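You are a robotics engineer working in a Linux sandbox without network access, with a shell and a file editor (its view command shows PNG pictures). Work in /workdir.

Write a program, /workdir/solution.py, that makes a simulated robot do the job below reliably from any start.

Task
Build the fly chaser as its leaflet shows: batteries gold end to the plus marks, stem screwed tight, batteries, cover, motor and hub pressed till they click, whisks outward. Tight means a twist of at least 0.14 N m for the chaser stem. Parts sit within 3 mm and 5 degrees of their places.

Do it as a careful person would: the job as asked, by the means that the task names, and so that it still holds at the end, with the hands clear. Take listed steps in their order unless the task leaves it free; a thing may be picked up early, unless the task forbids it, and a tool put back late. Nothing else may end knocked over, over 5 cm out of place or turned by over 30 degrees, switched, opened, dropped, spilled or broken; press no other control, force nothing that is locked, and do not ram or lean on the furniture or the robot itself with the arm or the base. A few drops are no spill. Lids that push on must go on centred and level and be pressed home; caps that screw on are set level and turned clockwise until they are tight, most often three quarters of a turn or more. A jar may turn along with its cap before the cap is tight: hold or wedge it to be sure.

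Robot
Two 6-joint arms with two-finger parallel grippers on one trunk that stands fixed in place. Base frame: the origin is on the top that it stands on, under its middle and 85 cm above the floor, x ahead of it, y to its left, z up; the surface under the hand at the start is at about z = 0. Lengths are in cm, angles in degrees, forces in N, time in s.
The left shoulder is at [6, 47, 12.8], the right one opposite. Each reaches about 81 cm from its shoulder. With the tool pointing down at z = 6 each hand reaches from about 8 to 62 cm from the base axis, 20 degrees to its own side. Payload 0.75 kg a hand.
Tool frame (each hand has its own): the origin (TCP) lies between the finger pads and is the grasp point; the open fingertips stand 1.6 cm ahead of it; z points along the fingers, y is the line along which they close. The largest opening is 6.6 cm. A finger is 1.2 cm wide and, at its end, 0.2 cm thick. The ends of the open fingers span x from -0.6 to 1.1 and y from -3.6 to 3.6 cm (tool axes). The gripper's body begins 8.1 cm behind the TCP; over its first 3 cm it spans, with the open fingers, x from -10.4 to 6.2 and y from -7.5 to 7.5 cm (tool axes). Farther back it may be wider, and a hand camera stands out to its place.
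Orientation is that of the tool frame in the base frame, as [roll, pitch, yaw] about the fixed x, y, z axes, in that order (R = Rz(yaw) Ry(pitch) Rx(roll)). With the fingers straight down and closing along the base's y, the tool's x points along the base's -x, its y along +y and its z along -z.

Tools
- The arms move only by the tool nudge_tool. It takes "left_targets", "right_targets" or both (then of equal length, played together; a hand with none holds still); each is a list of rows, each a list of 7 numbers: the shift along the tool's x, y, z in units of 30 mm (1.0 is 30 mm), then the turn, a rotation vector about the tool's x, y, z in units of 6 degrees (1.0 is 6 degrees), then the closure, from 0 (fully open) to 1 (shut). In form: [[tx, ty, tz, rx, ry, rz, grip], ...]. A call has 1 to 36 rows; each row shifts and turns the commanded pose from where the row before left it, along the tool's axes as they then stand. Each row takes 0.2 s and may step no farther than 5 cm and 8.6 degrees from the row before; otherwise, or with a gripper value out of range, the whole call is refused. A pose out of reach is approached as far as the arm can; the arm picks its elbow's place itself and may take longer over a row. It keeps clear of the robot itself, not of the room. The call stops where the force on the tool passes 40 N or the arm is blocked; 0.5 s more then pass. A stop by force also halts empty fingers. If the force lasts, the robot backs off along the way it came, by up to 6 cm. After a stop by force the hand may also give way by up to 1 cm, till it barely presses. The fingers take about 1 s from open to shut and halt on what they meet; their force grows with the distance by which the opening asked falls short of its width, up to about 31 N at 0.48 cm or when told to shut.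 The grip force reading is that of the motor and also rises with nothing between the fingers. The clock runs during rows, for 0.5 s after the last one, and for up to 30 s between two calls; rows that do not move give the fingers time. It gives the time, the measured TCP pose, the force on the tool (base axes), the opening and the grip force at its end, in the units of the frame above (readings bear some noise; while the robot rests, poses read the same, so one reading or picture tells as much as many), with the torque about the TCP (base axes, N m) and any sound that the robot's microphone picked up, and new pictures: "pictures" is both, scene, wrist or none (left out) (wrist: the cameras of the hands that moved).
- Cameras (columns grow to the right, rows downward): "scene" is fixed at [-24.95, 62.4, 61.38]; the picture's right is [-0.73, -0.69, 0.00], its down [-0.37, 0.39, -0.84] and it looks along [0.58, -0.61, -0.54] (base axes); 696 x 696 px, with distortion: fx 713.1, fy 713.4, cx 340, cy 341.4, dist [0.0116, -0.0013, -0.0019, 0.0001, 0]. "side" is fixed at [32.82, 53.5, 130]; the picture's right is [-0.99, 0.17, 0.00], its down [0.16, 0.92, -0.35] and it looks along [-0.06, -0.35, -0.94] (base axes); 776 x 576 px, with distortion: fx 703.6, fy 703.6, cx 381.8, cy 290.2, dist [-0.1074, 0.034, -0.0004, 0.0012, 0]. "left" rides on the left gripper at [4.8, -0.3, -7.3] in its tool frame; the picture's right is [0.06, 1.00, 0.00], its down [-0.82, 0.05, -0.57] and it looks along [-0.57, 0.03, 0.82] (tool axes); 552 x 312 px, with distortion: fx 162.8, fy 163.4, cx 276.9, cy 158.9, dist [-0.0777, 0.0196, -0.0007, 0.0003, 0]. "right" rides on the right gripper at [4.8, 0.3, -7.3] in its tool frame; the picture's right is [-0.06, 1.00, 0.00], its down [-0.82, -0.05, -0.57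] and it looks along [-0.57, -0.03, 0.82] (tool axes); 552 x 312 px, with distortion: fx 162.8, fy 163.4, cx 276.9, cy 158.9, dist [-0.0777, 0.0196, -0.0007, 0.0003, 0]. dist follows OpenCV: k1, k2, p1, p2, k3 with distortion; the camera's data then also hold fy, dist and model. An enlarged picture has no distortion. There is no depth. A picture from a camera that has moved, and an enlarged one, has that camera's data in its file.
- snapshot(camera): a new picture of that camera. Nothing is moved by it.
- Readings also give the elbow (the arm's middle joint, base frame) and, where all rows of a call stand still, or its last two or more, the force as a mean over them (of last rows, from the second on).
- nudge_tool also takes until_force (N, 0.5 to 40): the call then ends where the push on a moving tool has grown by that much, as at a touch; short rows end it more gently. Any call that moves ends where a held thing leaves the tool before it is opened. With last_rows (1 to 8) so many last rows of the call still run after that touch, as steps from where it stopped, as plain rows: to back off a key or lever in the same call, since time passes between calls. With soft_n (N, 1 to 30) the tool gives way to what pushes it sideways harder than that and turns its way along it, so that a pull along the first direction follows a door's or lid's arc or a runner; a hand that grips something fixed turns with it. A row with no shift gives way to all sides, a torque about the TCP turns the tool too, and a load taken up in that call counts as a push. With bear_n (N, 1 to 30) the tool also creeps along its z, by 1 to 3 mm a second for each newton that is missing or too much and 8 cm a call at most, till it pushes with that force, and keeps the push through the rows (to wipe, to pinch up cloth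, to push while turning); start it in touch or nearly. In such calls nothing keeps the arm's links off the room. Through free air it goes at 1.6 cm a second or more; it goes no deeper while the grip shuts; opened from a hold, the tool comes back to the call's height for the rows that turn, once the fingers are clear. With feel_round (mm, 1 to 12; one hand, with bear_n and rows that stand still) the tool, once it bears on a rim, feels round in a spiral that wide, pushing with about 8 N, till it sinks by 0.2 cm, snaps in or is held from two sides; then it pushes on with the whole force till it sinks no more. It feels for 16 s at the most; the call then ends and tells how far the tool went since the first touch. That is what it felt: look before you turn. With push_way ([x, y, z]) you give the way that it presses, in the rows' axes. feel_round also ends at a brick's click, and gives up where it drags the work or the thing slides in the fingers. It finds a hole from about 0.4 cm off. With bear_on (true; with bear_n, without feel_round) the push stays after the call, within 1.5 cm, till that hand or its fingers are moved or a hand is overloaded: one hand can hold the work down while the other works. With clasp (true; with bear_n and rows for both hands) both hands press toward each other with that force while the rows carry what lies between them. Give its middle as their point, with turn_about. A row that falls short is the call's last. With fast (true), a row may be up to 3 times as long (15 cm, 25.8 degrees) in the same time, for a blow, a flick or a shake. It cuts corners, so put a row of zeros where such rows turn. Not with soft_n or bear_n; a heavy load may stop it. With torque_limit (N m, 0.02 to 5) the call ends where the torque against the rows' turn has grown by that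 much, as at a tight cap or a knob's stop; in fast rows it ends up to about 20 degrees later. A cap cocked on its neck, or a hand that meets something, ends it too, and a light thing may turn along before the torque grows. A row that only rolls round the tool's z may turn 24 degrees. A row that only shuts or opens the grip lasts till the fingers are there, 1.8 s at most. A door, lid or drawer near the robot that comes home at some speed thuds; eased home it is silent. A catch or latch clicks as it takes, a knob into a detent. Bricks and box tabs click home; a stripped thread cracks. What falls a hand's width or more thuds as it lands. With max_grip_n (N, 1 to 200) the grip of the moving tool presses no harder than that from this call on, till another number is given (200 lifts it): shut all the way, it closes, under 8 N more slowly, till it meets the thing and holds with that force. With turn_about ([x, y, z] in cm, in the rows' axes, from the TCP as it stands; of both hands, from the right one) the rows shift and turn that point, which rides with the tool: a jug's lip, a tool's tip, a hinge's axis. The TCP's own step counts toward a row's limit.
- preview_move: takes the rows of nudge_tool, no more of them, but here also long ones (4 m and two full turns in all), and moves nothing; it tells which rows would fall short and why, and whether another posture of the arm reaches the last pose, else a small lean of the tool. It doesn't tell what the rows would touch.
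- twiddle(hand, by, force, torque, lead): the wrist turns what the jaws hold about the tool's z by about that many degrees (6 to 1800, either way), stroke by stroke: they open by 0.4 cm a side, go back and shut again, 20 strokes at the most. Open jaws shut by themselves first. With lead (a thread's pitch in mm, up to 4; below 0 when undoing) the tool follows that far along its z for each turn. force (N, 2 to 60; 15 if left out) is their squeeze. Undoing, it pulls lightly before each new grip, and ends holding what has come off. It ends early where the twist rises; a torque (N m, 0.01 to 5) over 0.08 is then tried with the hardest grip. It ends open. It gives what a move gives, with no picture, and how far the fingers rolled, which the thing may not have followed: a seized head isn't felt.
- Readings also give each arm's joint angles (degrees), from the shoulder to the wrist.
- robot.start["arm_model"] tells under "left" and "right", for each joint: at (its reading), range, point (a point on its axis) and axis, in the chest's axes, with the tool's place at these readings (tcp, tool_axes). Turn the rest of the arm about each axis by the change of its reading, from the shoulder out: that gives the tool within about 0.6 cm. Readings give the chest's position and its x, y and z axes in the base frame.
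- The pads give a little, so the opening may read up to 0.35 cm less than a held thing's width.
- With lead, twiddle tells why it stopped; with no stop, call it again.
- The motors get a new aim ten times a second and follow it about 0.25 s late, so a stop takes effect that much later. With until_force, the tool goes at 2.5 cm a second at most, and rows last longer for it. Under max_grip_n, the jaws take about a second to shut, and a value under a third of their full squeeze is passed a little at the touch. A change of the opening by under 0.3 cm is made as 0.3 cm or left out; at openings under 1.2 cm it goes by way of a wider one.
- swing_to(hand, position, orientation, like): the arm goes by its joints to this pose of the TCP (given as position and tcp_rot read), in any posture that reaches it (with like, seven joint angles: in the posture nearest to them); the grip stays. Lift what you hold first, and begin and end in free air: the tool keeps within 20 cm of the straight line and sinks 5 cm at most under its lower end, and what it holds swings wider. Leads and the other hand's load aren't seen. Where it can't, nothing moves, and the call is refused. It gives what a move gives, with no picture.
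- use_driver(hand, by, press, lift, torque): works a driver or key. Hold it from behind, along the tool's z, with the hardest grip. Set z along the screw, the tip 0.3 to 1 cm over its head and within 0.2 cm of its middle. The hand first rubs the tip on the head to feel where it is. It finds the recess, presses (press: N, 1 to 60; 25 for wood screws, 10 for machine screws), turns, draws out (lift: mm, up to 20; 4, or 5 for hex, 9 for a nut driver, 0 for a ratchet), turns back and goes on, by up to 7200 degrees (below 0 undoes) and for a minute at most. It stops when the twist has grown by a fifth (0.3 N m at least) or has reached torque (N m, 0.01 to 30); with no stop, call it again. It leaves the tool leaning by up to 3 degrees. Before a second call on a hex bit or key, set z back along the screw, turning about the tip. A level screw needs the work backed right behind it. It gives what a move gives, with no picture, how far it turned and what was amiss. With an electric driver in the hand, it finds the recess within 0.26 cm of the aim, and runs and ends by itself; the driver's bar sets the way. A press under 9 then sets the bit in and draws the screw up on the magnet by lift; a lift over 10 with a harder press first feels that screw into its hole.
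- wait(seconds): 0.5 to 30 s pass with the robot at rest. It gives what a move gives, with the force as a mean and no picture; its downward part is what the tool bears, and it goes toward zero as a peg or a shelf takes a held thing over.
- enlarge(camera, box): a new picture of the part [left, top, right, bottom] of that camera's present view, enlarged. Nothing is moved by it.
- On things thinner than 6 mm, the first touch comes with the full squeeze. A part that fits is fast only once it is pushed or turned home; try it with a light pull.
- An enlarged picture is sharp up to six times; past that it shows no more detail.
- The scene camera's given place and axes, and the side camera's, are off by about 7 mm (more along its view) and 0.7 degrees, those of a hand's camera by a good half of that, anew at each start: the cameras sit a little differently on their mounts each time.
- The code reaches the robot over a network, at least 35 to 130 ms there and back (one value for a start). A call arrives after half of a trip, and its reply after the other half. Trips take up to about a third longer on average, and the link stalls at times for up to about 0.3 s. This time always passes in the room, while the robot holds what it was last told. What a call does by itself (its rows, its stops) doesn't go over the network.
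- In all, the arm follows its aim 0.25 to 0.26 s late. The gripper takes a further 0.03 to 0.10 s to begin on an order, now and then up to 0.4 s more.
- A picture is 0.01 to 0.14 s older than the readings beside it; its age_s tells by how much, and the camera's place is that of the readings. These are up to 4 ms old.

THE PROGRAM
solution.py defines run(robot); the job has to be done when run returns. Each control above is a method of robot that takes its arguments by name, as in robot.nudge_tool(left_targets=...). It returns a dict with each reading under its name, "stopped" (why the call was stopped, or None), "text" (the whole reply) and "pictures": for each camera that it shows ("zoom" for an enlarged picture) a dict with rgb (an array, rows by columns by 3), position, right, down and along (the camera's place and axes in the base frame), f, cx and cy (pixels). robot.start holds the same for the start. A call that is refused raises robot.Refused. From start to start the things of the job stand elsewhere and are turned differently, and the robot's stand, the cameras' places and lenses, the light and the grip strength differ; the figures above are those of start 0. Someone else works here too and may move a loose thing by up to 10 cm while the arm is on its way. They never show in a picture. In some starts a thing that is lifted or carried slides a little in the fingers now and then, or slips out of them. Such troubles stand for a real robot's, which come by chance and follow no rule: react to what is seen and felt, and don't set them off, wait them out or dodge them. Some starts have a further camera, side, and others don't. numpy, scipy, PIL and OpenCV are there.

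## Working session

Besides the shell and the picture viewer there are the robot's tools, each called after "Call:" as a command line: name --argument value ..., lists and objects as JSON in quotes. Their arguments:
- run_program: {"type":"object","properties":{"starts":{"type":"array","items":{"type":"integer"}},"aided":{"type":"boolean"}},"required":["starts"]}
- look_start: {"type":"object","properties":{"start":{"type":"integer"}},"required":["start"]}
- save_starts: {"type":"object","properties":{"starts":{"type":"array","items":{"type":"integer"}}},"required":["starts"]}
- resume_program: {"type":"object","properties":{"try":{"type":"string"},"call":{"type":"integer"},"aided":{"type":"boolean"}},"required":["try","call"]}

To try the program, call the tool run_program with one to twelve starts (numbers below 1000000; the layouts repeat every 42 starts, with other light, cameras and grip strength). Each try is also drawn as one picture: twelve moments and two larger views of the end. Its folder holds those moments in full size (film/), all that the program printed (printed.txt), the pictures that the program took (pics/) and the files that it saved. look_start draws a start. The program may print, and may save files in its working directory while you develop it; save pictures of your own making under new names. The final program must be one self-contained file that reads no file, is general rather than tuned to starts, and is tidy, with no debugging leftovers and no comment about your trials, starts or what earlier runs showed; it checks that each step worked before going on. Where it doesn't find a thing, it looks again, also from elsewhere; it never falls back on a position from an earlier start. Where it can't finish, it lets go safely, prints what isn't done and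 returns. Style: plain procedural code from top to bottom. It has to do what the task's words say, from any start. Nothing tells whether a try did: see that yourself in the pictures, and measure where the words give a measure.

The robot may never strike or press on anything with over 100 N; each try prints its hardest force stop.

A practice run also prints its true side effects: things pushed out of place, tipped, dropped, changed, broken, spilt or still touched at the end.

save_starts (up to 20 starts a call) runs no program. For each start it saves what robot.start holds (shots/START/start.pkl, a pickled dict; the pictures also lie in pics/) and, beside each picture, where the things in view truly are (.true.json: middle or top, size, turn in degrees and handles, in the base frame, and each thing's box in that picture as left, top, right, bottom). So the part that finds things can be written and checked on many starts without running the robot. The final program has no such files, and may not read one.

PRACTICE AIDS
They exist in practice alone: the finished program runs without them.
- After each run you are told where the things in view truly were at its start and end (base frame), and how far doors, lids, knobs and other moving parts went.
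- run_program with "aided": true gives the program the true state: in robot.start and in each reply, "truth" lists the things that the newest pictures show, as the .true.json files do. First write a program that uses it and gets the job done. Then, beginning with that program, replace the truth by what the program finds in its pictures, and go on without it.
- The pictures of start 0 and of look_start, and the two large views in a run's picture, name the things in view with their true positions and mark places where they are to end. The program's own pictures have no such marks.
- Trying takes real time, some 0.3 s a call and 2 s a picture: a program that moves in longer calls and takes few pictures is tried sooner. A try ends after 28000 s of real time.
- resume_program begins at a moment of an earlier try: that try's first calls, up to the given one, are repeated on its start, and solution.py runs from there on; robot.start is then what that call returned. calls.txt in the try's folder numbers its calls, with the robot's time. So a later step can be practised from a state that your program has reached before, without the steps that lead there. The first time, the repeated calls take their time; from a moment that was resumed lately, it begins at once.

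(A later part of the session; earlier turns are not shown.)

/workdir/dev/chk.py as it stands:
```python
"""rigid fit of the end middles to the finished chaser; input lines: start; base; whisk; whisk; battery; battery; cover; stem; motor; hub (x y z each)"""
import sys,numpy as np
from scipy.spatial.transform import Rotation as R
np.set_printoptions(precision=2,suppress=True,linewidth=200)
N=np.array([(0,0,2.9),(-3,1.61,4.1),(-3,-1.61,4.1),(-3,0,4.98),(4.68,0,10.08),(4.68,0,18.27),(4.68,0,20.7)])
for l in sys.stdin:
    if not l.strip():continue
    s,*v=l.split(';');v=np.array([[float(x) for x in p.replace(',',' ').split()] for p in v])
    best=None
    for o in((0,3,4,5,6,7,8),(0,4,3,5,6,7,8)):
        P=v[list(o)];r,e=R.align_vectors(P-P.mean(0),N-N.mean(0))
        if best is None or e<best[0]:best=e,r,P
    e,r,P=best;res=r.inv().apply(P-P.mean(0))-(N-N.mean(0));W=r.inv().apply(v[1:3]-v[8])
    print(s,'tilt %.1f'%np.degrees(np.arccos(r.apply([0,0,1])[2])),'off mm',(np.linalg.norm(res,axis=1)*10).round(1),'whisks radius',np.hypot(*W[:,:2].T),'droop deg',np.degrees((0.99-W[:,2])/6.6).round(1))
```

Call:
run_program --starts '[555598,378066,881102,856953,221413,126061]'

```text
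start 555598: the program ran to its end; ended at 1075 s after 1030 calls; force stops 0; side effects: none; picture: runs/097_start555598/film.png
truly, at the start (base frame, cm): fly chaser base middle [34.1, 20.8, 2.9], turned -6.0 degrees; pink fly whisk middle [31.5, 41.1, 1.9], turned -78.0 degrees; pink fly whisk middle [38.7, 37.3, 2.4], turned -90.0 degrees; chaser battery middle [16.9, 35.8, 0.7], turned -58.0 degrees; chaser battery middle [24.7, 32.0, 1.9], turned -90.0 degrees; battery cover middle [30.0, 1.5, 2.8], turned 33.0 degrees; chaser stem middle [37.7, 1.0, 7.5], turned 90.0 degrees; motor head middle [40.0, 9.0, 2.5], turned 126.0 degrees; red rotor hub middle [29.3, -13.4, 1.6], turned -113.0 degrees; impulse bag sealer film dial middle [49.9, -49.5, 5.6], turned to 0.0 degrees (shut 0.0, open 90.0); wafer rolls bag middle [31.9, -38.9, 1.3]; impulse bag sealer press arm middle [55.0, -31.4, 13.2], turned to -24.0 degrees (shut -24.0, open 0.0); impulse bag sealer middle [50.0, -35.0, 4.3], turned -90.0 degrees; ribbon reel middle [47.0, -65.0, 1.1], turned 90.0 degrees; small parts board middle [32.2, 16.0, 1.6], turned -90.0 degrees; cookie can lid middle [26.5, 53.5, 0.2], turned 90.0 degrees
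truly, at the end (base frame, cm): fly chaser base middle [34.0, 20.9, 2.9], turned -5.0 degrees; pink fly whisk middle [33.0, 27.2, 21.4], turned 130.0 degrees; pink fly whisk middle [44.2, 13.9, 21.4], turned -50.0 degrees; chaser battery middle [31.2, 22.8, 4.1], turned -5.0 degrees; chaser battery middle [30.9, 19.6, 4.1], turned -4.0 degrees; battery cover middle [31.0, 21.2, 5.0], turned 175.0 degrees; chaser stem middle [38.6, 20.5, 10.1], turned 109.0 degrees; motor head middle [38.6, 20.5, 18.3], turned -129.0 degrees; red rotor hub middle [38.6, 20.5, 20.7], turned -50.0 degrees; wafer rolls bag middle [31.9, -38.9, 1.3]; cookie can lid middle [26.5, 53.5, 0.2], turned 90.0 degrees; order card middle [28.0, -22.0, 0.0], turned -90.0 degrees; impulse bag sealer press arm middle [55.0, -31.4, 13.2], turned to -24.0 degrees (shut -24.0, open 0.0); empty cookie can middle [27.0, 64.0, 5.0], turned 90.0 degrees; small parts board middle [32.1, 16.0, 1.6], turned -90.0 degrees; impulse bag sealer film dial middle [49.9, -49.5, 5.6], turned to 0.0 degrees (shut 0.0, open 90.0)
truly, parts that move: impulse bag sealer film dial turns from 0 (shut) to 90 (open) degrees: 0 at the start, 0 to 0 on the way, 0 at the end; impulse bag sealer press arm turns from -24 (shut) to 0 (open) degrees: -24 at the start, -24 to -24 on the way, -24 at the end; market dial scale pan slides from 0 (shut) to 16 (open) mm: 0 at the start, 0 to 0 on the way, 0 at the end; label printer print button slides from 0 (shut) to 2 (open) mm: -0 at the start, -0 to -0 on the way, -0 at the end; label printer roll cover turns from 0 (shut) to 100 (open) degrees: -0 at the start, -0 to -0 on the way, -0 at the end
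cover: the cover slipped out of the fingers
hub: the hub is not where it should be

start 378066: the program ran to its end; ended at 1056 s after 950 calls; force stops 0; side effects: none; picture: runs/097_start378066/film.png
truly, at the start (base frame, cm): fly chaser base middle [29.9, 9.8, 2.9], turned 100.0 degrees; pink fly whisk middle [32.2, 27.3, 2.4], turned -90.0 degrees; pink fly whisk middle [38.7, 27.3, 2.4], turned -90.0 degrees; chaser battery middle [34.0, 42.9, 0.7], turned -172.0 degrees; chaser battery middle [21.0, 29.9, 1.5], turned -62.0 degrees; battery cover middle [30.0, -12.3, 2.8], turned -161.0 degrees; chaser stem middle [37.7, -9.0, 7.5], turned 90.0 degrees; motor head middle [40.5, -23.8, 2.5], turned 127.0 degrees; red rotor hub middle [32.8, -24.4, 1.6], turned -137.0 degrees; small parts board middle [32.2, 6.0, 1.6], turned -90.0 degrees; fly chaser leaflet middle [58.0, -4.5, 13.3], turned -90.0 degrees; market dial scale pan middle [55.3, 28.7, 20.3], slid to 0.0 (shut 0.0, open 1.6); order card middle [28.0, -32.0, 0.0], turned -90.0 degrees; market dial scale middle [54.9, 28.6, 8.5], turned -82.0 degrees; cookie can lid middle [26.5, 43.5, 0.2], turned 90.0 degrees; label printer print button middle [51.0, 44.5, 7.8], slid to -0.0 (shut 0.0, open 0.2)
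truly, at the end (base frame, cm): fly chaser base middle [29.5, 10.1, 2.9], turned 101.0 degrees; pink fly whisk middle [34.3, 7.9, 21.3], turned -50.0 degrees; pink fly whisk middle [23.2, 21.2, 21.6], turned 130.0 degrees; chaser battery middle [28.5, 6.8, 4.1], turned 100.0 degrees; chaser battery middle [31.7, 7.4, 4.1], turned 101.0 degrees; battery cover middle [30.1, 7.1, 5.0], turned -79.0 degrees; chaser stem middle [28.7, 14.6, 10.1], turned 23.0 degrees; motor head middle [28.7, 14.6, 18.3], turned -107.0 degrees; red rotor hub middle [28.8, 14.6, 20.7], turned 130.0 degrees; cookie can lid middle [26.5, 43.5, 0.2], turned 90.0 degrees; order card middle [28.0, -32.0, 0.0], turned -90.0 degrees; empty cookie can middle [27.0, 54.0, 5.0], turned 90.0 degrees; wafer rolls bag middle [31.9, -48.9, 1.3]; cookie can lid middle [27.0, 65.0, 10.2], turned 90.0 degrees; market dial scale pan middle [55.3, 28.7, 20.3], slid to 0.0 (shut 0.0, open 1.6); impulse bag sealer press arm middle [55.0, -41.4, 13.2], turned to -24.0 degrees (shut -24.0, open 0.0)
truly, parts that move: market dial scale pan slides from 0 (shut) to 16 (open) mm: 0 at the start, 0 to 0 on the way, 0 at the end; label printer print button slides from 0 (shut) to 2 (open) mm: -0 at the start, -0 to -0 on the way, -0 at the end; impulse bag sealer press arm turns from -24 (shut) to 0 (open) degrees: -24 at the start, -24 to -24 on the way, -24 at the end; impulse bag sealer film dial turns from 0 (shut) to 90 (open) degrees: 0 at the start, 0 to 0 on the way, 0 at the end; label printer roll cover turns from 0 (shut) to 100 (open) degrees: -0 at the start, -0 to -0 on the way, -0 at the end

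start 881102: the program ran to its end; ended at 1090 s after 972 calls; force stops 0; side effects: none; picture: runs/097_start881102/film.png
truly, at the start (base frame, cm): fly chaser base middle [24.1, 5.6, 2.9], turned 120.0 degrees; pink fly whisk middle [32.0, 27.0, 2.4], turned -108.0 degrees; pink fly whisk middle [38.4, 27.4, 2.4], turned -89.0 degrees; chaser battery middle [44.0, 29.4, 1.3], turned 14.0 degrees; chaser battery middle [23.6, 18.1, 1.5], turned 135.0 degrees; battery cover middle [26.8, -9.7, 2.8], turned -89.0 degrees; chaser stem middle [38.3, -8.9, 7.5], turned 91.0 degrees; motor head middle [39.5, 1.5, 2.4], turned -130.0 degrees; red rotor hub middle [28.8, -23.6, 1.6], turned -90.0 degrees; market dial scale pan middle [58.1, 29.2, 20.3], slid to 0.0 (shut 0.0, open 1.6); small parts board middle [32.4, 5.9, 1.6], turned -89.0 degrees; fly chaser leaflet middle [57.8, -4.6, 13.3], turned -85.0 degrees; market dial scale middle [57.8, 29.2, 8.5], turned -91.0 degrees; label printer print button middle [51.0, 44.5, 7.8], slid to -0.0 (shut 0.0, open 0.2); cookie can lid middle [26.5, 43.5, 0.2], turned 90.0 degrees; order card middle [28.0, -32.0, 0.0], turned -90.0 degrees
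truly, at the end (base frame, cm): fly chaser base middle [24.0, 5.7, 2.9], turned 119.0 degrees; pink fly whisk middle [19.1, 1.4, 21.3], turned -108.0 degrees; pink fly whisk middle [24.5, 17.9, 21.5], turned 72.0 degrees; chaser battery middle [24.0, 2.3, 4.1], turned 119.0 degrees; chaser battery middle [26.8, 3.8, 4.1], turned 119.0 degrees; battery cover middle [25.4, 3.0, 5.0], turned -61.0 degrees; chaser stem middle [21.8, 9.7, 10.1], turned 108.0 degrees; motor head middle [21.8, 9.7, 18.3], turned -112.0 degrees; red rotor hub middle [21.8, 9.6, 20.7], turned 72.0 degrees; cookie can lid middle [26.5, 43.5, 0.2], turned 90.0 degrees; order card middle [28.0, -32.0, 0.0], turned -90.0 degrees; empty cookie can middle [27.0, 54.0, 5.0], turned 90.0 degrees; wafer rolls bag middle [31.9, -48.9, 1.3]; cookie can lid middle [27.0, 65.0, 10.2], turned 90.0 degrees; impulse bag sealer press arm middle [55.0, -41.4, 13.2], turned to -24.0 degrees (shut -24.0, open 0.0); label printer print button middle [51.0, 44.5, 7.8], slid to -0.0 (shut 0.0, open 0.2)
truly, parts that move: market dial scale pan slides from 0 (shut) to 16 (open) mm: 0 at the start, 0 to 0 on the way, 0 at the end; label printer print button slides from 0 (shut) to 2 (open) mm: -0 at the start, -0 to -0 on the way, -0 at the end; impulse bag sealer press arm turns from -24 (shut) to 0 (open) degrees: -24 at the start, -24 to -24 on the way, -24 at the end; impulse bag sealer film dial turns from 0 (shut) to 90 (open) degrees: 0 at the start, 0 to 0 on the way, 0 at the end; label printer roll cover turns from 0 (shut) to 100 (open) degrees: -0 at the start, -0 to -0 on the way, -0 at the end

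start 856953: the program ran to its end; ended at 1059 s after 949 calls; force stops 0; side effects: none; picture: runs/097_start856953/film.png
truly, at the start (base frame, cm): fly chaser base middle [20.5, 0.6, 2.8], turned -107.0 degrees; pink fly whisk middle [31.1, 17.9, 2.4], turned -94.0 degrees; pink fly whisk middle [41.3, 17.8, 2.4], turned 104.0 degrees; chaser battery middle [21.4, 15.4, 1.5], turned 83.0 degrees; chaser battery middle [24.8, 21.1, 1.7], turned -91.0 degrees; battery cover middle [28.7, -14.8, 2.8], turned -84.0 degrees; chaser stem middle [37.7, -14.0, 7.5], turned 90.0 degrees; motor head middle [42.6, -22.6, 2.4], turned -135.0 degrees; red rotor hub middle [31.2, -24.5, 1.6], turned 55.0 degrees; small parts board middle [32.2, 1.0, 1.6], turned -90.0 degrees; market dial scale pan middle [59.3, 24.8, 20.3], slid to 0.0 (shut 0.0, open 1.6); order card middle [28.0, -37.0, 0.0], turned -90.0 degrees; fly chaser leaflet middle [58.6, -7.9, 13.3], turned -87.0 degrees; market dial scale middle [58.9, 24.8, 8.5], turned -85.0 degrees; cookie can lid middle [26.5, 38.5, 0.2], turned 90.0 degrees; label printer print button middle [51.0, 39.5, 7.8], slid to -0.0 (shut 0.0, open 0.2)
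truly, at the end (base frame, cm): fly chaser base middle [20.0, 0.5, 2.7], turned -101.0 degrees; pink fly whisk middle [13.5, -12.0, 20.4], turned -113.0 degrees; pink fly whisk middle [20.2, 4.0, 21.5], turned 67.0 degrees; chaser battery middle [18.9, 3.8, 3.8], turned -101.0 degrees; chaser battery middle [22.0, 3.1, 4.1], turned -101.0 degrees; battery cover middle [20.3, 3.4, 4.8], turned 79.0 degrees; chaser stem middle [18.2, -4.0, 9.7], turned -49.0 degrees; motor head middle [17.2, -4.0, 17.8], turned -31.0 degrees; red rotor hub middle [16.9, -4.0, 20.3], turned 67.0 degrees; empty cookie can middle [27.0, 49.0, 5.0], turned 90.0 degrees; cookie can lid middle [26.5, 38.5, 0.2], turned 90.0 degrees; cookie can lid middle [27.0, 60.0, 10.2], turned 90.0 degrees; order card middle [28.0, -37.0, 0.0], turned -90.0 degrees; wafer rolls bag middle [31.9, -53.9, 1.3]; cashew cookie middle [27.0, 60.0, 4.3], turned 90.0 degrees; full cookie can middle [27.0, 60.0, 5.0], turned 90.0 degrees
truly, parts that move: market dial scale pan slides from 0 (shut) to 16 (open) mm: 0 at the start, 0 to 0 on the way, 0 at the end; label printer print button slides from 0 (shut) to 2 (open) mm: -0 at the start, -0 to -0 on the way, -0 at the end; label printer roll cover turns from 0 (shut) to 100 (open) degrees: -0 at the start, -0 to -0 on the way, -0 at the end; impulse bag sealer press arm turns from -24 (shut) to 0 (open) degrees: -24 at the start, -24 to -24 on the way, -24 at the end; impulse bag sealer film dial turns from 0 (shut) to 90 (open) degrees: 0 at the start, 0 to 0 on the way, 0 at the end

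start 221413: the program ran to its end; ended at 979 s after 894 calls; force stops 0; side effects: none; picture: runs/097_start221413/film.png
truly, at the start (base frame, cm): fly chaser base middle [33.4, 6.6, 2.9], turned 139.0 degrees; pink fly whisk middle [32.2, 27.4, 2.4], turned -90.0 degrees; pink fly whisk middle [42.8, 25.4, 0.8], turned 106.0 degrees; chaser battery middle [24.5, 35.8, 1.5], turned 109.0 degrees; chaser battery middle [26.8, 25.7, 1.5], turned -4.0 degrees; battery cover middle [29.8, -8.2, 2.8], turned -117.0 degrees; chaser stem middle [37.7, -9.0, 7.5], turned 90.0 degrees; motor head middle [42.4, -20.5, 2.4], turned 131.0 degrees; red rotor hub middle [31.5, -21.2, 1.6], turned -19.0 degrees; market dial scale pan middle [58.5, 29.9, 20.3], slid to 0.0 (shut 0.0, open 1.6); small parts board middle [32.2, 6.0, 1.6], turned -90.0 degrees; market dial scale middle [58.2, 30.0, 8.5], turned -96.0 degrees; fly chaser leaflet middle [58.0, -4.2, 13.3], turned -90.0 degrees; order card middle [28.0, -32.0, 0.0], turned -90.0 degrees; cookie can lid middle [26.5, 43.5, 0.2], turned 90.0 degrees; label printer roll cover middle [58.3, 47.0, 10.4], turned to -0.0 degrees (shut 0.0, open 100.0)
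truly, at the end (base frame, cm): fly chaser base middle [33.4, 6.8, 2.9], turned 139.0 degrees; pink fly whisk middle [26.0, 2.1, 21.4], turned -116.0 degrees; pink fly whisk middle [33.7, 17.7, 21.5], turned 64.0 degrees; chaser battery middle [34.6, 3.6, 4.1], turned 139.0 degrees; chaser battery middle [36.7, 6.0, 4.1], turned 138.0 degrees; battery cover middle [35.6, 4.8, 5.0], turned -41.0 degrees; chaser stem middle [29.9, 9.9, 10.1], turned 67.0 degrees; motor head middle [29.9, 9.9, 18.3], turned -79.0 degrees; red rotor hub middle [29.9, 9.9, 20.7], turned 64.0 degrees; cookie can lid middle [26.5, 43.5, 0.2], turned 90.0 degrees; order card middle [28.0, -32.0, 0.0], turned -90.0 degrees; empty cookie can middle [27.0, 54.0, 5.0], turned 90.0 degrees; wafer rolls bag middle [32.0, -48.9, 1.3]; cookie can lid middle [27.0, 65.0, 10.2], turned 90.0 degrees; impulse bag sealer press arm middle [55.0, -41.4, 13.2], turned to -24.0 degrees (shut -24.0, open 0.0); market dial scale pan middle [58.5, 29.9, 20.3], slid to 0.0 (shut 0.0, open 1.6)
truly, parts that move: market dial scale pan slides from 0 (shut) to 16 (open) mm: 0 at the start, 0 to 0 on the way, 0 at the end; label printer roll cover turns from 0 (shut) to 100 (open) degrees: -0 at the start, -0 to -0 on the way, -0 at the end; label printer print button slides from 0 (shut) to 2 (open) mm: -0 at the start, -0 to -0 on the way, -0 at the end; impulse bag sealer press arm turns from -24 (shut) to 0 (open) degrees: -24 at the start, -24 to -24 on the way, -24 at the end; impulse bag sealer film dial turns from 0 (shut) to 90 (open) degrees: 0 at the start, 0 to 0 on the way, 0 at the end

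start 126061: the program ran to its end; ended at 1474 s after 1359 calls; force stops 0; side effects: none; picture: runs/097_start126061/film.png
truly, at the start (base frame, cm): fly chaser base middle [22.4, 18.9, 2.8], turned -179.0 degrees; pink fly whisk middle [31.2, 41.2, 1.2], turned 99.0 degrees; pink fly whisk middle [34.9, 29.7, 2.4], turned 3.0 degrees; chaser battery middle [18.1, 45.2, 0.7], turned -122.0 degrees; chaser battery middle [21.0, 27.7, 1.5], turned 119.0 degrees; battery cover middle [26.1, -3.1, 2.8], turned -27.0 degrees; chaser stem middle [37.7, -4.0, 7.5], turned 90.0 degrees; motor head middle [40.1, 0.8, 2.4], turned -171.0 degrees; red rotor hub middle [24.8, -18.1, 1.6], turned 27.0 degrees; impulse bag sealer film dial middle [49.9, -54.5, 5.6], turned to 0.0 degrees (shut 0.0, open 90.0); impulse bag sealer press arm middle [55.0, -36.4, 13.2], turned to -24.0 degrees (shut -24.0, open 0.0); wafer rolls bag middle [31.9, -43.9, 1.3]; impulse bag sealer middle [50.0, -40.0, 4.3], turned -90.0 degrees; order card middle [28.0, -27.0, 0.0], turned -90.0 degrees; ribbon reel middle [47.0, -70.0, 1.1], turned 90.0 degrees; label printer print button middle [51.0, 49.5, 7.8], slid to -0.0 (shut 0.0, open 0.2)
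truly, at the end (base frame, cm): fly chaser base middle [22.3, 18.9, 2.8], turned -180.0 degrees; pink fly whisk middle [17.5, 27.6, 21.1], turned 88.0 degrees; pink fly whisk middle [17.0, 10.3, 21.2], turned -92.0 degrees; chaser battery middle [25.3, 17.3, 4.1], turned -180.0 degrees; chaser battery middle [25.3, 20.5, 4.1], turned 179.0 degrees; battery cover middle [25.3, 18.9, 4.9], turned 180.0 degrees; chaser stem middle [17.5, 18.9, 9.8], turned -70.0 degrees; motor head middle [17.3, 18.9, 18.0], turned 11.0 degrees; red rotor hub middle [17.3, 18.9, 20.4], turned -92.0 degrees; wafer rolls bag middle [31.9, -43.9, 1.3]; cookie can lid middle [26.5, 48.5, 0.2], turned 90.0 degrees; order card middle [28.0, -27.0, 0.0], turned -90.0 degrees; empty cookie can middle [27.0, 59.0, 5.0], turned 90.0 degrees; impulse bag sealer press arm middle [55.0, -36.4, 13.2], turned to -24.0 degrees (shut -24.0, open 0.0); label printer print button middle [51.0, 49.5, 7.8], slid to -0.0 (shut 0.0, open 0.2); cookie can lid middle [27.0, 70.0, 10.2], turned 90.0 degrees
truly, parts that move: impulse bag sealer film dial turns from 0 (shut) to 90 (open) degrees: 0 at the start, 0 to 0 on the way, 0 at the end; impulse bag sealer press arm turns from -24 (shut) to 0 (open) degrees: -24 at the start, -24 to -24 on the way, -24 at the end; label printer print button slides from 0 (shut) to 2 (open) mm: -0 at the start, -0 to -0 on the way, -0 at the end; market dial scale pan slides from 0 (shut) to 16 (open) mm: -0 at the start, -0 to -0 on the way, -0 at the end; label printer roll cover turns from 0 (shut) to 100 (open) degrees: -0 at the start, -0 to -0 on the way, -0 at the end; can seamer lifting lever turns from 0 (shut) to 50 (open) degrees: 0 at the start, 0 to 0 on the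 way, 0 at the end
whisk: the whisk is not where it should be
whisk: the whisk is not where it should be
```

```bash
cd /workdir && cmp solution.py dev/sol_096.py && cat > dev/fin3.txt <<'EOF'
555598; 34.0, 20.9, 2.9; 33.0, 27.2, 21.4; 44.2, 13.9, 21.4; 31.2, 22.8, 4.1; 30.9, 19.6, 4.1; 31.0, 21.2, 5.0; 38.6, 20.5, 10.1; 38.6, 20.5, 18.3; 38.6, 20.5, 20.7
378066; 29.5, 10.1, 2.9; 34.3, 7.9, 21.3; 23.2, 21.2, 21.6; 28.5, 6.8, 4.1; 31.7, 7.4, 4.1; 30.1, 7.1, 5.0; 28.7, 14.6, 10.1; 28.7, 14.6, 18.3; 28.8, 14.6, 20.7
881102; 24.0, 5.7, 2.9; 19.1, 1.4, 21.3; 24.5, 17.9, 21.5; 24.0, 2.3, 4.1; 26.8, 3.8, 4.1; 25.4, 3.0, 5.0; 21.8, 9.7, 10.1; 21.8, 9.7, 18.3; 21.8, 9.6, 20.7
856953; 20.0, 0.5, 2.7; 13.5, -12.0, 20.4; 20.2, 4.0, 21.5; 18.9, 3.8, 3.8; 22.0, 3.1, 4.1; 20.3, 3.4, 4.8; 18.2, -4.0, 9.7; 17.2, -4.0, 17.8; 16.9, -4.0, 20.3
221413; 33.4, 6.8, 2.9; 26.0, 2.1, 21.4; 33.7, 17.7, 21.5; 34.6, 3.6, 4.1; 36.7, 6.0, 4.1; 35.6, 4.8, 5.0; 29.9, 9.9, 10.1; 29.9, 9.9, 18.3; 29.9, 9.9, 20.7
126061; 22.3, 18.9, 2.8; 17.5, 27.6, 21.1; 17.0, 10.3, 21.2; 25.3, 17.3, 4.1; 25.3, 20.5, 4.1; 25.3, 18.9, 4.9; 17.5, 18.9, 9.8; 17.3, 18.9, 18.0; 17.3, 18.9, 20.4
EOF
python3 dev/chk.py < dev/fin3.txt; head -3 runs/097_start126061/calls.txt | cut -c1-200; for d in runs/097*; do echo $d thud $(grep -c -i thud $d/calls.txt) snap $(grep -c snap $d/calls.txt); done
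```

```text
555598 tilt 0.3 off mm [0.2 0.3 0.3 0.3 0.4 0.1 0.3] whisks radius [8.73 8.66] droop deg [2.2 2.8]
378066 tilt 0.5 off mm [0.5 0.1 0.3 0.3 0.3 0.5 0.5] whisks radius [8.66 8.66] droop deg [2.9 1.3]
881102 tilt 0.5 off mm [0.2 0.4 0.4 0.4 0.5 0.4 0.6] whisks radius [8.63 8.73] droop deg [2.7 2.3]
856953 tilt 6.9 off mm [0.2 0.3 0.6 0.7 0.5 0.5 0.4] whisks radius [8.68 8.7 ] droop deg [4.5 1.4]
221413 tilt 0.0 off mm [0.1 0.3 0.1 0.4 0.1 0.2 0.1] whisks radius [8.72 8.68] droop deg [2.5 1.7]
126061 tilt 1.3 off mm [0.5 0.6 0.6 0.2 0.4 0.3 0.8] whisks radius [8.7 8.6] droop deg [2.6 1.6]
1 1.2 s swing_to
2 2.3 s wait
3 2.4 s enlarge
runs/097_start126061 thud 0 snap 0
runs/097_start221413 thud 0 snap 0
runs/097_start378066 thud 0 snap 0
runs/097_start555598 thud 0 snap 0
runs/097_start856953 thud 0 snap 0
runs/097_start881102 thud 0 snap 0
```

View /workdir/runs/097_start126061/film.png

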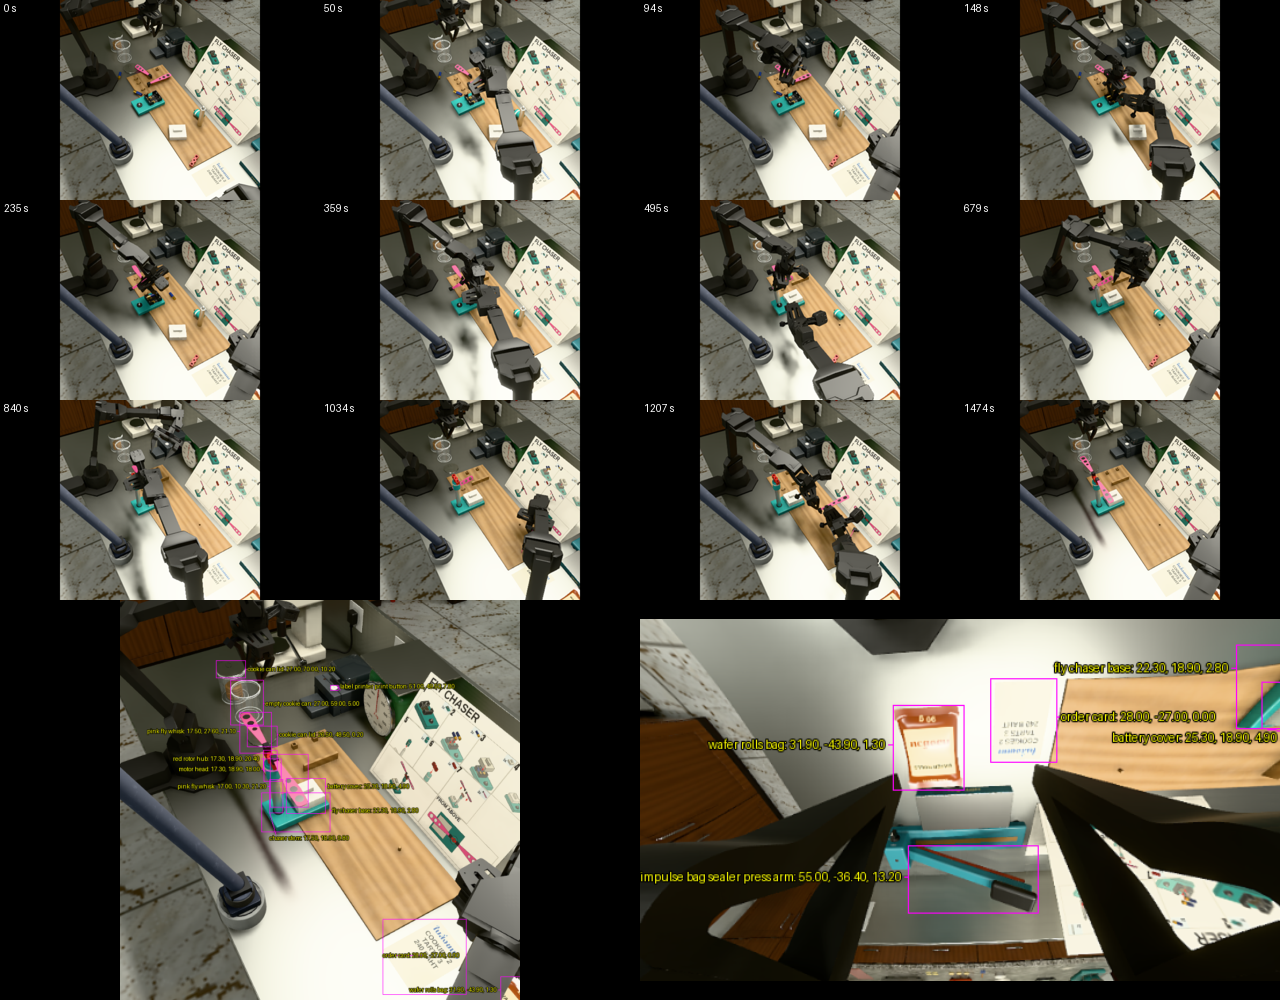

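Call:
run_program --starts '[931508,762083,630331,289587,840502,867512]'

```text
start 931508: the program ran to its end; ended at 1034 s after 963 calls; force stops 0; side effects: none; picture: runs/098_start931508/film.png
truly, at the start (base frame, cm): fly chaser base middle [33.3, -0.6, 2.9], turned 89.0 degrees; pink fly whisk middle [32.2, 17.4, 2.4], turned -90.0 degrees; pink fly whisk middle [39.8, 18.2, 2.3], turned -100.0 degrees; chaser battery middle [18.4, 28.3, 0.7], turned -106.0 degrees; chaser battery middle [21.2, 20.6, 1.5], turned 127.0 degrees; battery cover middle [24.5, -19.0, 2.8], turned 1.0 degrees; chaser stem middle [37.7, -19.0, 7.5], turned 90.0 degrees; motor head middle [41.4, -2.8, 2.4], turned -176.0 degrees; red rotor hub middle [28.8, -32.8, 1.6], turned 26.0 degrees; small parts board middle [32.2, -4.0, 1.6], turned -90.0 degrees; fly chaser leaflet middle [56.2, -14.8, 13.3], turned -87.0 degrees; market dial scale pan middle [62.7, 19.0, 20.3], slid to 0.0 (shut 0.0, open 1.6); market dial scale middle [62.4, 19.0, 8.5], turned -85.0 degrees; label printer print button middle [51.0, 34.5, 7.8], slid to -0.0 (shut 0.0, open 0.2); order card middle [28.0, -42.0, 0.0], turned -90.0 degrees; cookie can lid middle [26.5, 33.5, 0.2], turned 90.0 degrees
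truly, at the end (base frame, cm): fly chaser base middle [33.2, -0.4, 2.9], turned 90.0 degrees; pink fly whisk middle [33.3, -4.4, 21.5], turned -89.0 degrees; pink fly whisk middle [33.0, 13.0, 21.3], turned 91.0 degrees; chaser battery middle [31.6, -3.4, 4.1], turned 90.0 degrees; chaser battery middle [34.8, -3.3, 4.1], turned 91.0 degrees; battery cover middle [33.2, -3.4, 5.0], turned 90.0 degrees; chaser stem middle [33.2, 4.2, 10.1], turned 95.0 degrees; motor head middle [33.2, 4.3, 18.3], turned -82.0 degrees; red rotor hub middle [33.2, 4.3, 20.7], turned -89.0 degrees; cookie can lid middle [27.0, 55.0, 10.2], turned 90.0 degrees; empty cookie can middle [27.0, 44.0, 5.0], turned 90.0 degrees; cookie can lid middle [26.5, 33.5, 0.2], turned 90.0 degrees; order card middle [28.0, -42.0, 0.0], turned -90.0 degrees; cashew cookie middle [27.0, 55.0, 4.3], turned 90.0 degrees; full cookie can middle [27.0, 55.0, 5.0], turned 90.0 degrees; cashew cookie middle [27.0, 55.0, 3.4], turned 90.0 degrees
truly, parts that move: market dial scale pan slides from 0 (shut) to 16 (open) mm: 0 at the start, 0 to 0 on the way, 0 at the end; label printer print button slides from 0 (shut) to 2 (open) mm: -0 at the start, -0 to -0 on the way, -0 at the end; label printer roll cover turns from 0 (shut) to 100 (open) degrees: -0 at the start, -0 to -0 on the way, -0 at the end; can seamer lifting lever turns from 0 (shut) to 50 (open) degrees: 0 at the start, 0 to 0 on the way, 0 at the end; impulse bag sealer press arm turns from -24 (shut) to 0 (open) degrees: -24 at the start, -24 to -24 on the way, -24 at the end
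cover: the cover is not where it was seen
cover: the cover is not where it should be
stem: the stem slipped out of the fingers

start 762083: the program ran to its end; ended at 1025 s after 955 calls; force stops 0; side effects: none; picture: runs/098_start762083/film.png
truly, at the start (base frame, cm): fly chaser base middle [20.9, 2.8, 2.7], turned 15.0 degrees; pink fly whisk middle [32.2, 27.4, 2.4], turned -90.0 degrees; pink fly whisk middle [38.7, 27.4, 2.4], turned -90.0 degrees; chaser battery middle [20.0, 32.4, 1.4], turned -1.0 degrees; chaser battery middle [23.3, 26.4, 1.5], turned 27.0 degrees; battery cover middle [21.1, -10.3, 2.8], turned 20.0 degrees; chaser stem middle [37.7, -9.0, 7.5], turned 90.0 degrees; motor head middle [36.3, -21.4, 2.4], turned 133.0 degrees; red rotor hub middle [28.4, -27.3, 1.0], turned 19.0 degrees; market dial scale pan middle [56.9, 28.3, 20.3], slid to 0.0 (shut 0.0, open 1.6); fly chaser leaflet middle [56.2, -3.9, 13.3], turned -89.0 degrees; small parts board middle [32.2, 6.0, 1.6], turned -90.0 degrees; market dial scale middle [56.6, 28.3, 8.5], turned -95.0 degrees; order card middle [28.0, -32.0, 0.0], turned -90.0 degrees; label printer print button middle [51.0, 44.5, 7.8], slid to -0.0 (shut 0.0, open 0.2); cookie can lid middle [26.5, 43.5, 0.2], turned 90.0 degrees
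truly, at the end (base frame, cm): fly chaser base middle [20.9, 3.4, 2.7], turned 16.0 degrees; pink fly whisk middle [18.4, -1.6, 21.1], turned -134.0 degrees; pink fly whisk middle [30.5, 10.8, 21.7], turned 45.0 degrees; chaser battery middle [17.5, 4.1, 3.8], turned 16.0 degrees; chaser battery middle [18.4, 1.0, 3.8], turned 16.0 degrees; battery cover middle [17.9, 2.5, 4.6], turned -164.0 degrees; chaser stem middle [24.9, 4.6, 10.1], turned 129.0 degrees; motor head middle [24.6, 4.6, 18.2], turned -137.0 degrees; red rotor hub middle [24.4, 4.6, 20.7], turned 46.0 degrees; cookie can lid middle [26.5, 43.5, 0.2], turned 90.0 degrees; order card middle [28.0, -32.0, 0.0], turned -90.0 degrees; empty cookie can middle [27.0, 54.0, 5.0], turned 90.0 degrees; wafer rolls bag middle [32.0, -48.9, 1.3]; cookie can lid middle [27.0, 65.0, 10.2], turned 90.0 degrees; market dial scale pan middle [56.9, 28.3, 20.3], slid to 0.0 (shut 0.0, open 1.6); label printer print button middle [51.0, 44.5, 7.8], slid to -0.0 (shut 0.0, open 0.2)
truly, parts that move: market dial scale pan slides from 0 (shut) to 16 (open) mm: 0 at the start, 0 to 0 on the way, 0 at the end; label printer print button slides from 0 (shut) to 2 (open) mm: -0 at the start, -0 to -0 on the way, -0 at the end; impulse bag sealer press arm turns from -24 (shut) to 0 (open) degrees: -24 at the start, -24 to -24 on the way, -24 at the end; impulse bag sealer film dial turns from 0 (shut) to 90 (open) degrees: 0 at the start, 0 to 0 on the way, 0 at the end; label printer roll cover turns from 0 (shut) to 100 (open) degrees: -0 at the start, -0 to -0 on the way, -0 at the end

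start 630331: the program ran to its end; ended at 919 s after 878 calls; force stops 0; side effects: none; picture: runs/098_start630331/film.png
truly, at the start (base frame, cm): fly chaser base middle [25.2, 15.4, 2.9], turned 58.0 degrees; pink fly whisk middle [19.6, 44.6, 0.5], turned 68.0 degrees; pink fly whisk middle [41.6, 47.4, 0.4], turned -5.0 degrees; chaser battery middle [27.2, 44.2, 1.5], turned -86.0 degrees; chaser battery middle [33.0, 37.8, 1.5], turned 39.0 degrees; battery cover middle [26.2, 0.5, 2.8], turned -90.0 degrees; chaser stem middle [37.7, 1.0, 7.5], turned 90.0 degrees; motor head middle [41.2, 7.4, 2.4], turned -96.0 degrees; red rotor hub middle [28.2, -12.2, 1.6], turned -87.0 degrees; impulse bag sealer film dial middle [49.9, -49.5, 5.6], turned to 0.0 degrees (shut 0.0, open 90.0); wafer rolls bag middle [31.9, -38.9, 1.3]; impulse bag sealer press arm middle [55.0, -31.4, 13.2], turned to -24.0 degrees (shut -24.0, open 0.0); impulse bag sealer middle [50.0, -35.0, 4.3], turned -90.0 degrees; label printer print button middle [51.0, 54.5, 7.8], slid to -0.0 (shut 0.0, open 0.2); cookie can lid middle [26.5, 53.5, 0.2], turned 90.0 degrees; ribbon reel middle [47.0, -65.0, 1.1], turned 90.0 degrees
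truly, at the end (base frame, cm): fly chaser base middle [25.2, 15.4, 2.9], turned 58.0 degrees; pink fly whisk middle [31.5, 11.6, 21.5], turned -64.0 degrees; pink fly whisk middle [23.8, 27.2, 21.3], turned 116.0 degrees; chaser battery middle [22.3, 13.7, 4.1], turned 58.0 degrees; chaser battery middle [25.0, 12.0, 4.1], turned 58.0 degrees; battery cover middle [23.6, 12.9, 5.0], turned -123.0 degrees; chaser stem middle [27.7, 19.3, 10.1], turned -117.0 degrees; motor head middle [27.7, 19.3, 18.3], turned -157.0 degrees; red rotor hub middle [27.6, 19.4, 20.7], turned -64.0 degrees; wafer rolls bag middle [31.9, -38.9, 1.3]; cookie can lid middle [26.5, 53.5, 0.2], turned 90.0 degrees; order card middle [28.0, -22.0, 0.0], turned -90.0 degrees; impulse bag sealer press arm middle [55.0, -31.4, 13.2], turned to -24.0 degrees (shut -24.0, open 0.0); market dial scale pan middle [60.1, 39.6, 20.3], slid to 0.0 (shut 0.0, open 1.6); empty cookie can middle [27.0, 64.0, 5.0], turned 90.0 degrees; small parts board middle [32.2, 16.0, 1.6], turned -90.0 degrees
truly, parts that move: impulse bag sealer film dial turns from 0 (shut) to 90 (open) degrees: 0 at the start, 0 to 0 on the way, 0 at the end; impulse bag sealer press arm turns from -24 (shut) to 0 (open) degrees: -24 at the start, -24 to -24 on the way, -24 at the end; label printer print button slides from 0 (shut) to 2 (open) mm: -0 at the start, -0 to -0 on the way, -0 at the end; market dial scale pan slides from 0 (shut) to 16 (open) mm: 0 at the start, 0 to 0 on the way, 0 at the end; label printer roll cover turns from 0 (shut) to 100 (open) degrees: -0 at the start, -0 to -0 on the way, -0 at the end; can seamer lifting lever turns from 0 (shut) to 50 (open) degrees: 0 at the start, 0 to 0 on the way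, 0 at the end

start 289587: the program ran to its end; ended at 1072 s after 1000 calls; force stops 0; side effects: none; picture: runs/098_start289587/film.png
truly, at the start (base frame, cm): fly chaser base middle [28.8, 6.6, 2.9], turned -5.0 degrees; pink fly whisk middle [33.3, 32.3, 0.9], turned 80.0 degrees; pink fly whisk middle [44.4, 24.9, 1.4], turned -75.0 degrees; chaser battery middle [21.2, 26.2, 1.5], turned -150.0 degrees; chaser battery middle [29.2, 16.9, 1.5], turned -70.0 degrees; battery cover middle [24.3, -13.5, 2.8], turned -27.0 degrees; chaser stem middle [37.7, -14.0, 7.5], turned 90.0 degrees; motor head middle [45.0, -26.7, 2.2], turned -54.0 degrees; red rotor hub middle [31.5, -22.0, 1.6], turned -148.0 degrees; small parts board middle [32.2, 1.0, 1.6], turned -90.0 degrees; fly chaser leaflet middle [58.8, -8.7, 13.3], turned -90.0 degrees; market dial scale pan middle [60.6, 24.6, 20.3], slid to 0.0 (shut 0.0, open 1.6); cookie can lid middle [26.5, 38.5, 0.2], turned 90.0 degrees; order card middle [28.0, -37.0, 0.0], turned -90.0 degrees; market dial scale middle [60.3, 24.5, 8.5], turned -87.0 degrees; label printer print button middle [51.0, 39.5, 7.8], slid to -0.0 (shut 0.0, open 0.2)
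truly, at the end (base frame, cm): fly chaser base middle [28.9, 6.7, 2.9], turned -4.0 degrees; pink fly whisk middle [31.5, 14.8, 21.4], turned 103.0 degrees; pink fly whisk middle [35.3, -2.1, 21.4], turned -77.0 degrees; chaser battery middle [26.0, 8.5, 4.1], turned -4.0 degrees; chaser battery middle [25.8, 5.3, 4.1], turned -3.0 degrees; battery cover middle [25.9, 6.9, 5.0], turned -4.0 degrees; chaser stem middle [33.5, 6.4, 10.1], turned 86.0 degrees; motor head middle [33.5, 6.3, 18.3], turned -179.0 degrees; red rotor hub middle [33.5, 6.3, 20.7], turned 103.0 degrees; empty cookie can middle [27.0, 49.0, 5.0], turned 90.0 degrees; cookie can lid middle [27.0, 60.0, 10.2], turned 90.0 degrees; cookie can lid middle [26.5, 38.5, 0.2], turned 90.0 degrees; order card middle [28.0, -37.0, 0.0], turned -90.0 degrees; wafer rolls bag middle [31.9, -53.9, 1.3]; cashew cookie middle [27.0, 60.0, 4.3], turned 90.0 degrees; full cookie can middle [27.0, 60.0, 5.0], turned 90.0 degrees
truly, parts that move: market dial scale pan slides from 0 (shut) to 16 (open) mm: 0 at the start, 0 to 0 on the way, 0 at the end; label printer print button slides from 0 (shut) to 2 (open) mm: -0 at the start, -0 to -0 on the way, -0 at the end; label printer roll cover turns from 0 (shut) to 100 (open) degrees: -0 at the start, -0 to -0 on the way, -0 at the end; impulse bag sealer press arm turns from -24 (shut) to 0 (open) degrees: -24 at the start, -24 to -24 on the way, -24 at the end; impulse bag sealer film dial turns from 0 (shut) to 90 (open) degrees: 0 at the start, 0 to 0 on the way, 0 at the end

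start 840502: the program ran to its end; ended at 1242 s after 1164 calls; force stops 2, the hardest at 41 N; side effects: none; picture: runs/098_start840502/film.png
truly, at the start (base frame, cm): fly chaser base middle [22.4, 10.7, 2.8], turned -10.0 degrees; pink fly whisk middle [32.2, 27.4, 2.4], turned -90.0 degrees; pink fly whisk middle [41.1, 21.3, 2.0], turned 91.0 degrees; chaser battery middle [26.7, 36.0, 1.5], turned -78.0 degrees; chaser battery middle [24.6, 22.0, 1.9], turned -90.0 degrees; battery cover middle [28.9, -9.3, 2.8], turned -3.0 degrees; chaser stem middle [37.7, -9.0, 7.5], turned 90.0 degrees; motor head middle [39.4, -22.9, 2.4], turned -166.0 degrees; red rotor hub middle [27.8, -27.3, 1.0], turned 165.0 degrees; small parts board middle [32.2, 6.0, 1.6], turned -90.0 degrees; fly chaser leaflet middle [58.8, -4.8, 13.3], turned -90.0 degrees; market dial scale pan middle [56.9, 29.7, 20.3], slid to 0.0 (shut 0.0, open 1.6); order card middle [28.0, -32.0, 0.0], turned -90.0 degrees; market dial scale middle [56.6, 29.7, 8.5], turned -84.0 degrees; cookie can lid middle [26.5, 43.5, 0.2], turned 90.0 degrees; impulse bag sealer press arm middle [55.0, -41.4, 13.2], turned to -24.0 degrees (shut -24.0, open 0.0)
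truly, at the end (base frame, cm): fly chaser base middle [22.4, 10.6, 2.8], turned -12.0 degrees; pink fly whisk middle [18.0, 7.1, 21.1], turned -162.0 degrees; pink fly whisk middle [34.5, 12.4, 21.7], turned 18.0 degrees; chaser battery middle [19.8, 12.8, 3.9], turned -12.0 degrees; chaser battery middle [19.1, 9.6, 3.9], turned -12.0 degrees; battery cover middle [19.4, 11.2, 4.7], turned 169.0 degrees; chaser stem middle [26.7, 9.6, 10.1], turned 144.0 degrees; motor head middle [26.4, 9.7, 18.3], turned -111.0 degrees; red rotor hub middle [26.3, 9.8, 20.7], turned -162.0 degrees; cookie can lid middle [26.5, 43.5, 0.2], turned 90.0 degrees; order card middle [28.0, -32.0, 0.0], turned -90.0 degrees; empty cookie can middle [27.0, 54.0, 5.0], turned 90.0 degrees; wafer rolls bag middle [32.0, -48.9, 1.3]; cookie can lid middle [27.0, 65.0, 10.2], turned 90.0 degrees; market dial scale pan middle [56.9, 29.7, 20.3], slid to 0.0 (shut 0.0, open 1.6); impulse bag sealer press arm middle [55.0, -41.4, 13.2], turned to -24.0 degrees (shut -24.0, open 0.0)
truly, parts that move: market dial scale pan slides from 0 (shut) to 16 (open) mm: 0 at the start, 0 to 0 on the way, 0 at the end; impulse bag sealer press arm turns from -24 (shut) to 0 (open) degrees: -24 at the start, -24 to -24 on the way, -24 at the end; label printer print button slides from 0 (shut) to 2 (open) mm: -0 at the start, -0 to -0 on the way, -0 at the end; impulse bag sealer film dial turns from 0 (shut) to 90 (open) degrees: 0 at the start, 0 to 0 on the way, 0 at the end; label printer roll cover turns from 0 (shut) to 100 (open) degrees: -0 at the start, -0 to -0 on the way, -0 at the end

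start 867512: the program ran to its end; ended at 1238 s after 1139 calls; force stops 0; side effects: none; picture: runs/098_start867512/film.png
truly, at the start (base frame, cm): fly chaser base middle [25.8, 20.7, 2.9], turned -24.0 degrees; pink fly whisk middle [31.5, 37.4, 2.4], turned -89.0 degrees; pink fly whisk middle [38.0, 37.5, 2.4], turned -89.0 degrees; chaser battery middle [22.8, 46.2, 1.5], turned 43.0 degrees; chaser battery middle [22.0, 39.7, 1.5], turned -120.0 degrees; battery cover middle [26.2, 0.4, 2.8], turned -89.0 degrees; chaser stem middle [37.7, 1.2, 7.5], turned 91.0 degrees; motor head middle [43.6, 10.3, 2.4], turned -117.0 degrees; red rotor hub middle [29.4, -7.0, 1.6], turned 36.0 degrees; impulse bag sealer film dial middle [49.9, -49.5, 5.6], turned to 0.0 degrees (shut 0.0, open 90.0); wafer rolls bag middle [31.9, -38.9, 1.3]; impulse bag sealer press arm middle [55.0, -31.4, 13.2], turned to -24.0 degrees (shut -24.0, open 0.0); impulse bag sealer middle [50.0, -35.0, 4.3], turned -90.0 degrees; ribbon reel middle [47.0, -65.0, 1.1], turned 90.0 degrees; market dial scale pan middle [56.8, 38.8, 20.3], slid to 0.0 (shut 0.0, open 1.6); order card middle [28.0, -22.0, 0.0], turned -90.0 degrees
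truly, at the end (base frame, cm): fly chaser base middle [26.0, 21.1, 2.9], turned -21.0 degrees; pink fly whisk middle [35.6, 12.5, 21.4], turned -52.0 degrees; pink fly whisk middle [25.0, 26.2, 21.5], turned 128.0 degrees; chaser battery middle [22.6, 20.7, 4.1], turned -21.0 degrees; chaser battery middle [23.8, 23.6, 4.1], turned -22.0 degrees; battery cover middle [23.2, 22.2, 5.0], turned 159.0 degrees; chaser stem middle [30.3, 19.4, 10.1], turned -42.0 degrees; motor head middle [30.3, 19.4, 18.3], turned -144.0 degrees; red rotor hub middle [30.3, 19.4, 20.7], turned -52.0 degrees; wafer rolls bag middle [31.9, -38.9, 1.3]; cookie can lid middle [26.5, 53.5, 0.2], turned 90.0 degrees; order card middle [28.0, -22.0, 0.0], turned -90.0 degrees; market dial scale pan middle [56.8, 38.8, 20.3], slid to 0.0 (shut 0.0, open 1.6); impulse bag sealer press arm middle [55.0, -31.4, 13.2], turned to -24.0 degrees (shut -24.0, open 0.0); small parts board middle [31.9, 16.1, 1.6], turned -89.0 degrees; empty cookie can middle [27.0, 64.0, 5.0], turned 90.0 degrees
truly, parts that move: impulse bag sealer film dial turns from 0 (shut) to 90 (open) degrees: 0 at the start, 0 to 0 on the way, 0 at the end; impulse bag sealer press arm turns from -24 (shut) to 0 (open) degrees: -24 at the start, -24 to -24 on the way, -24 at the end; market dial scale pan slides from 0 (shut) to 16 (open) mm: 0 at the start, 0 to 0 on the way, 0 at the end; label printer print button slides from 0 (shut) to 2 (open) mm: -0 at the start, -0 to -0 on the way, -0 at the end; label printer roll cover turns from 0 (shut) to 100 (open) degrees: -0 at the start, -0 to -0 on the way, -0 at the end
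cover: the cover slipped out of the fingers
```

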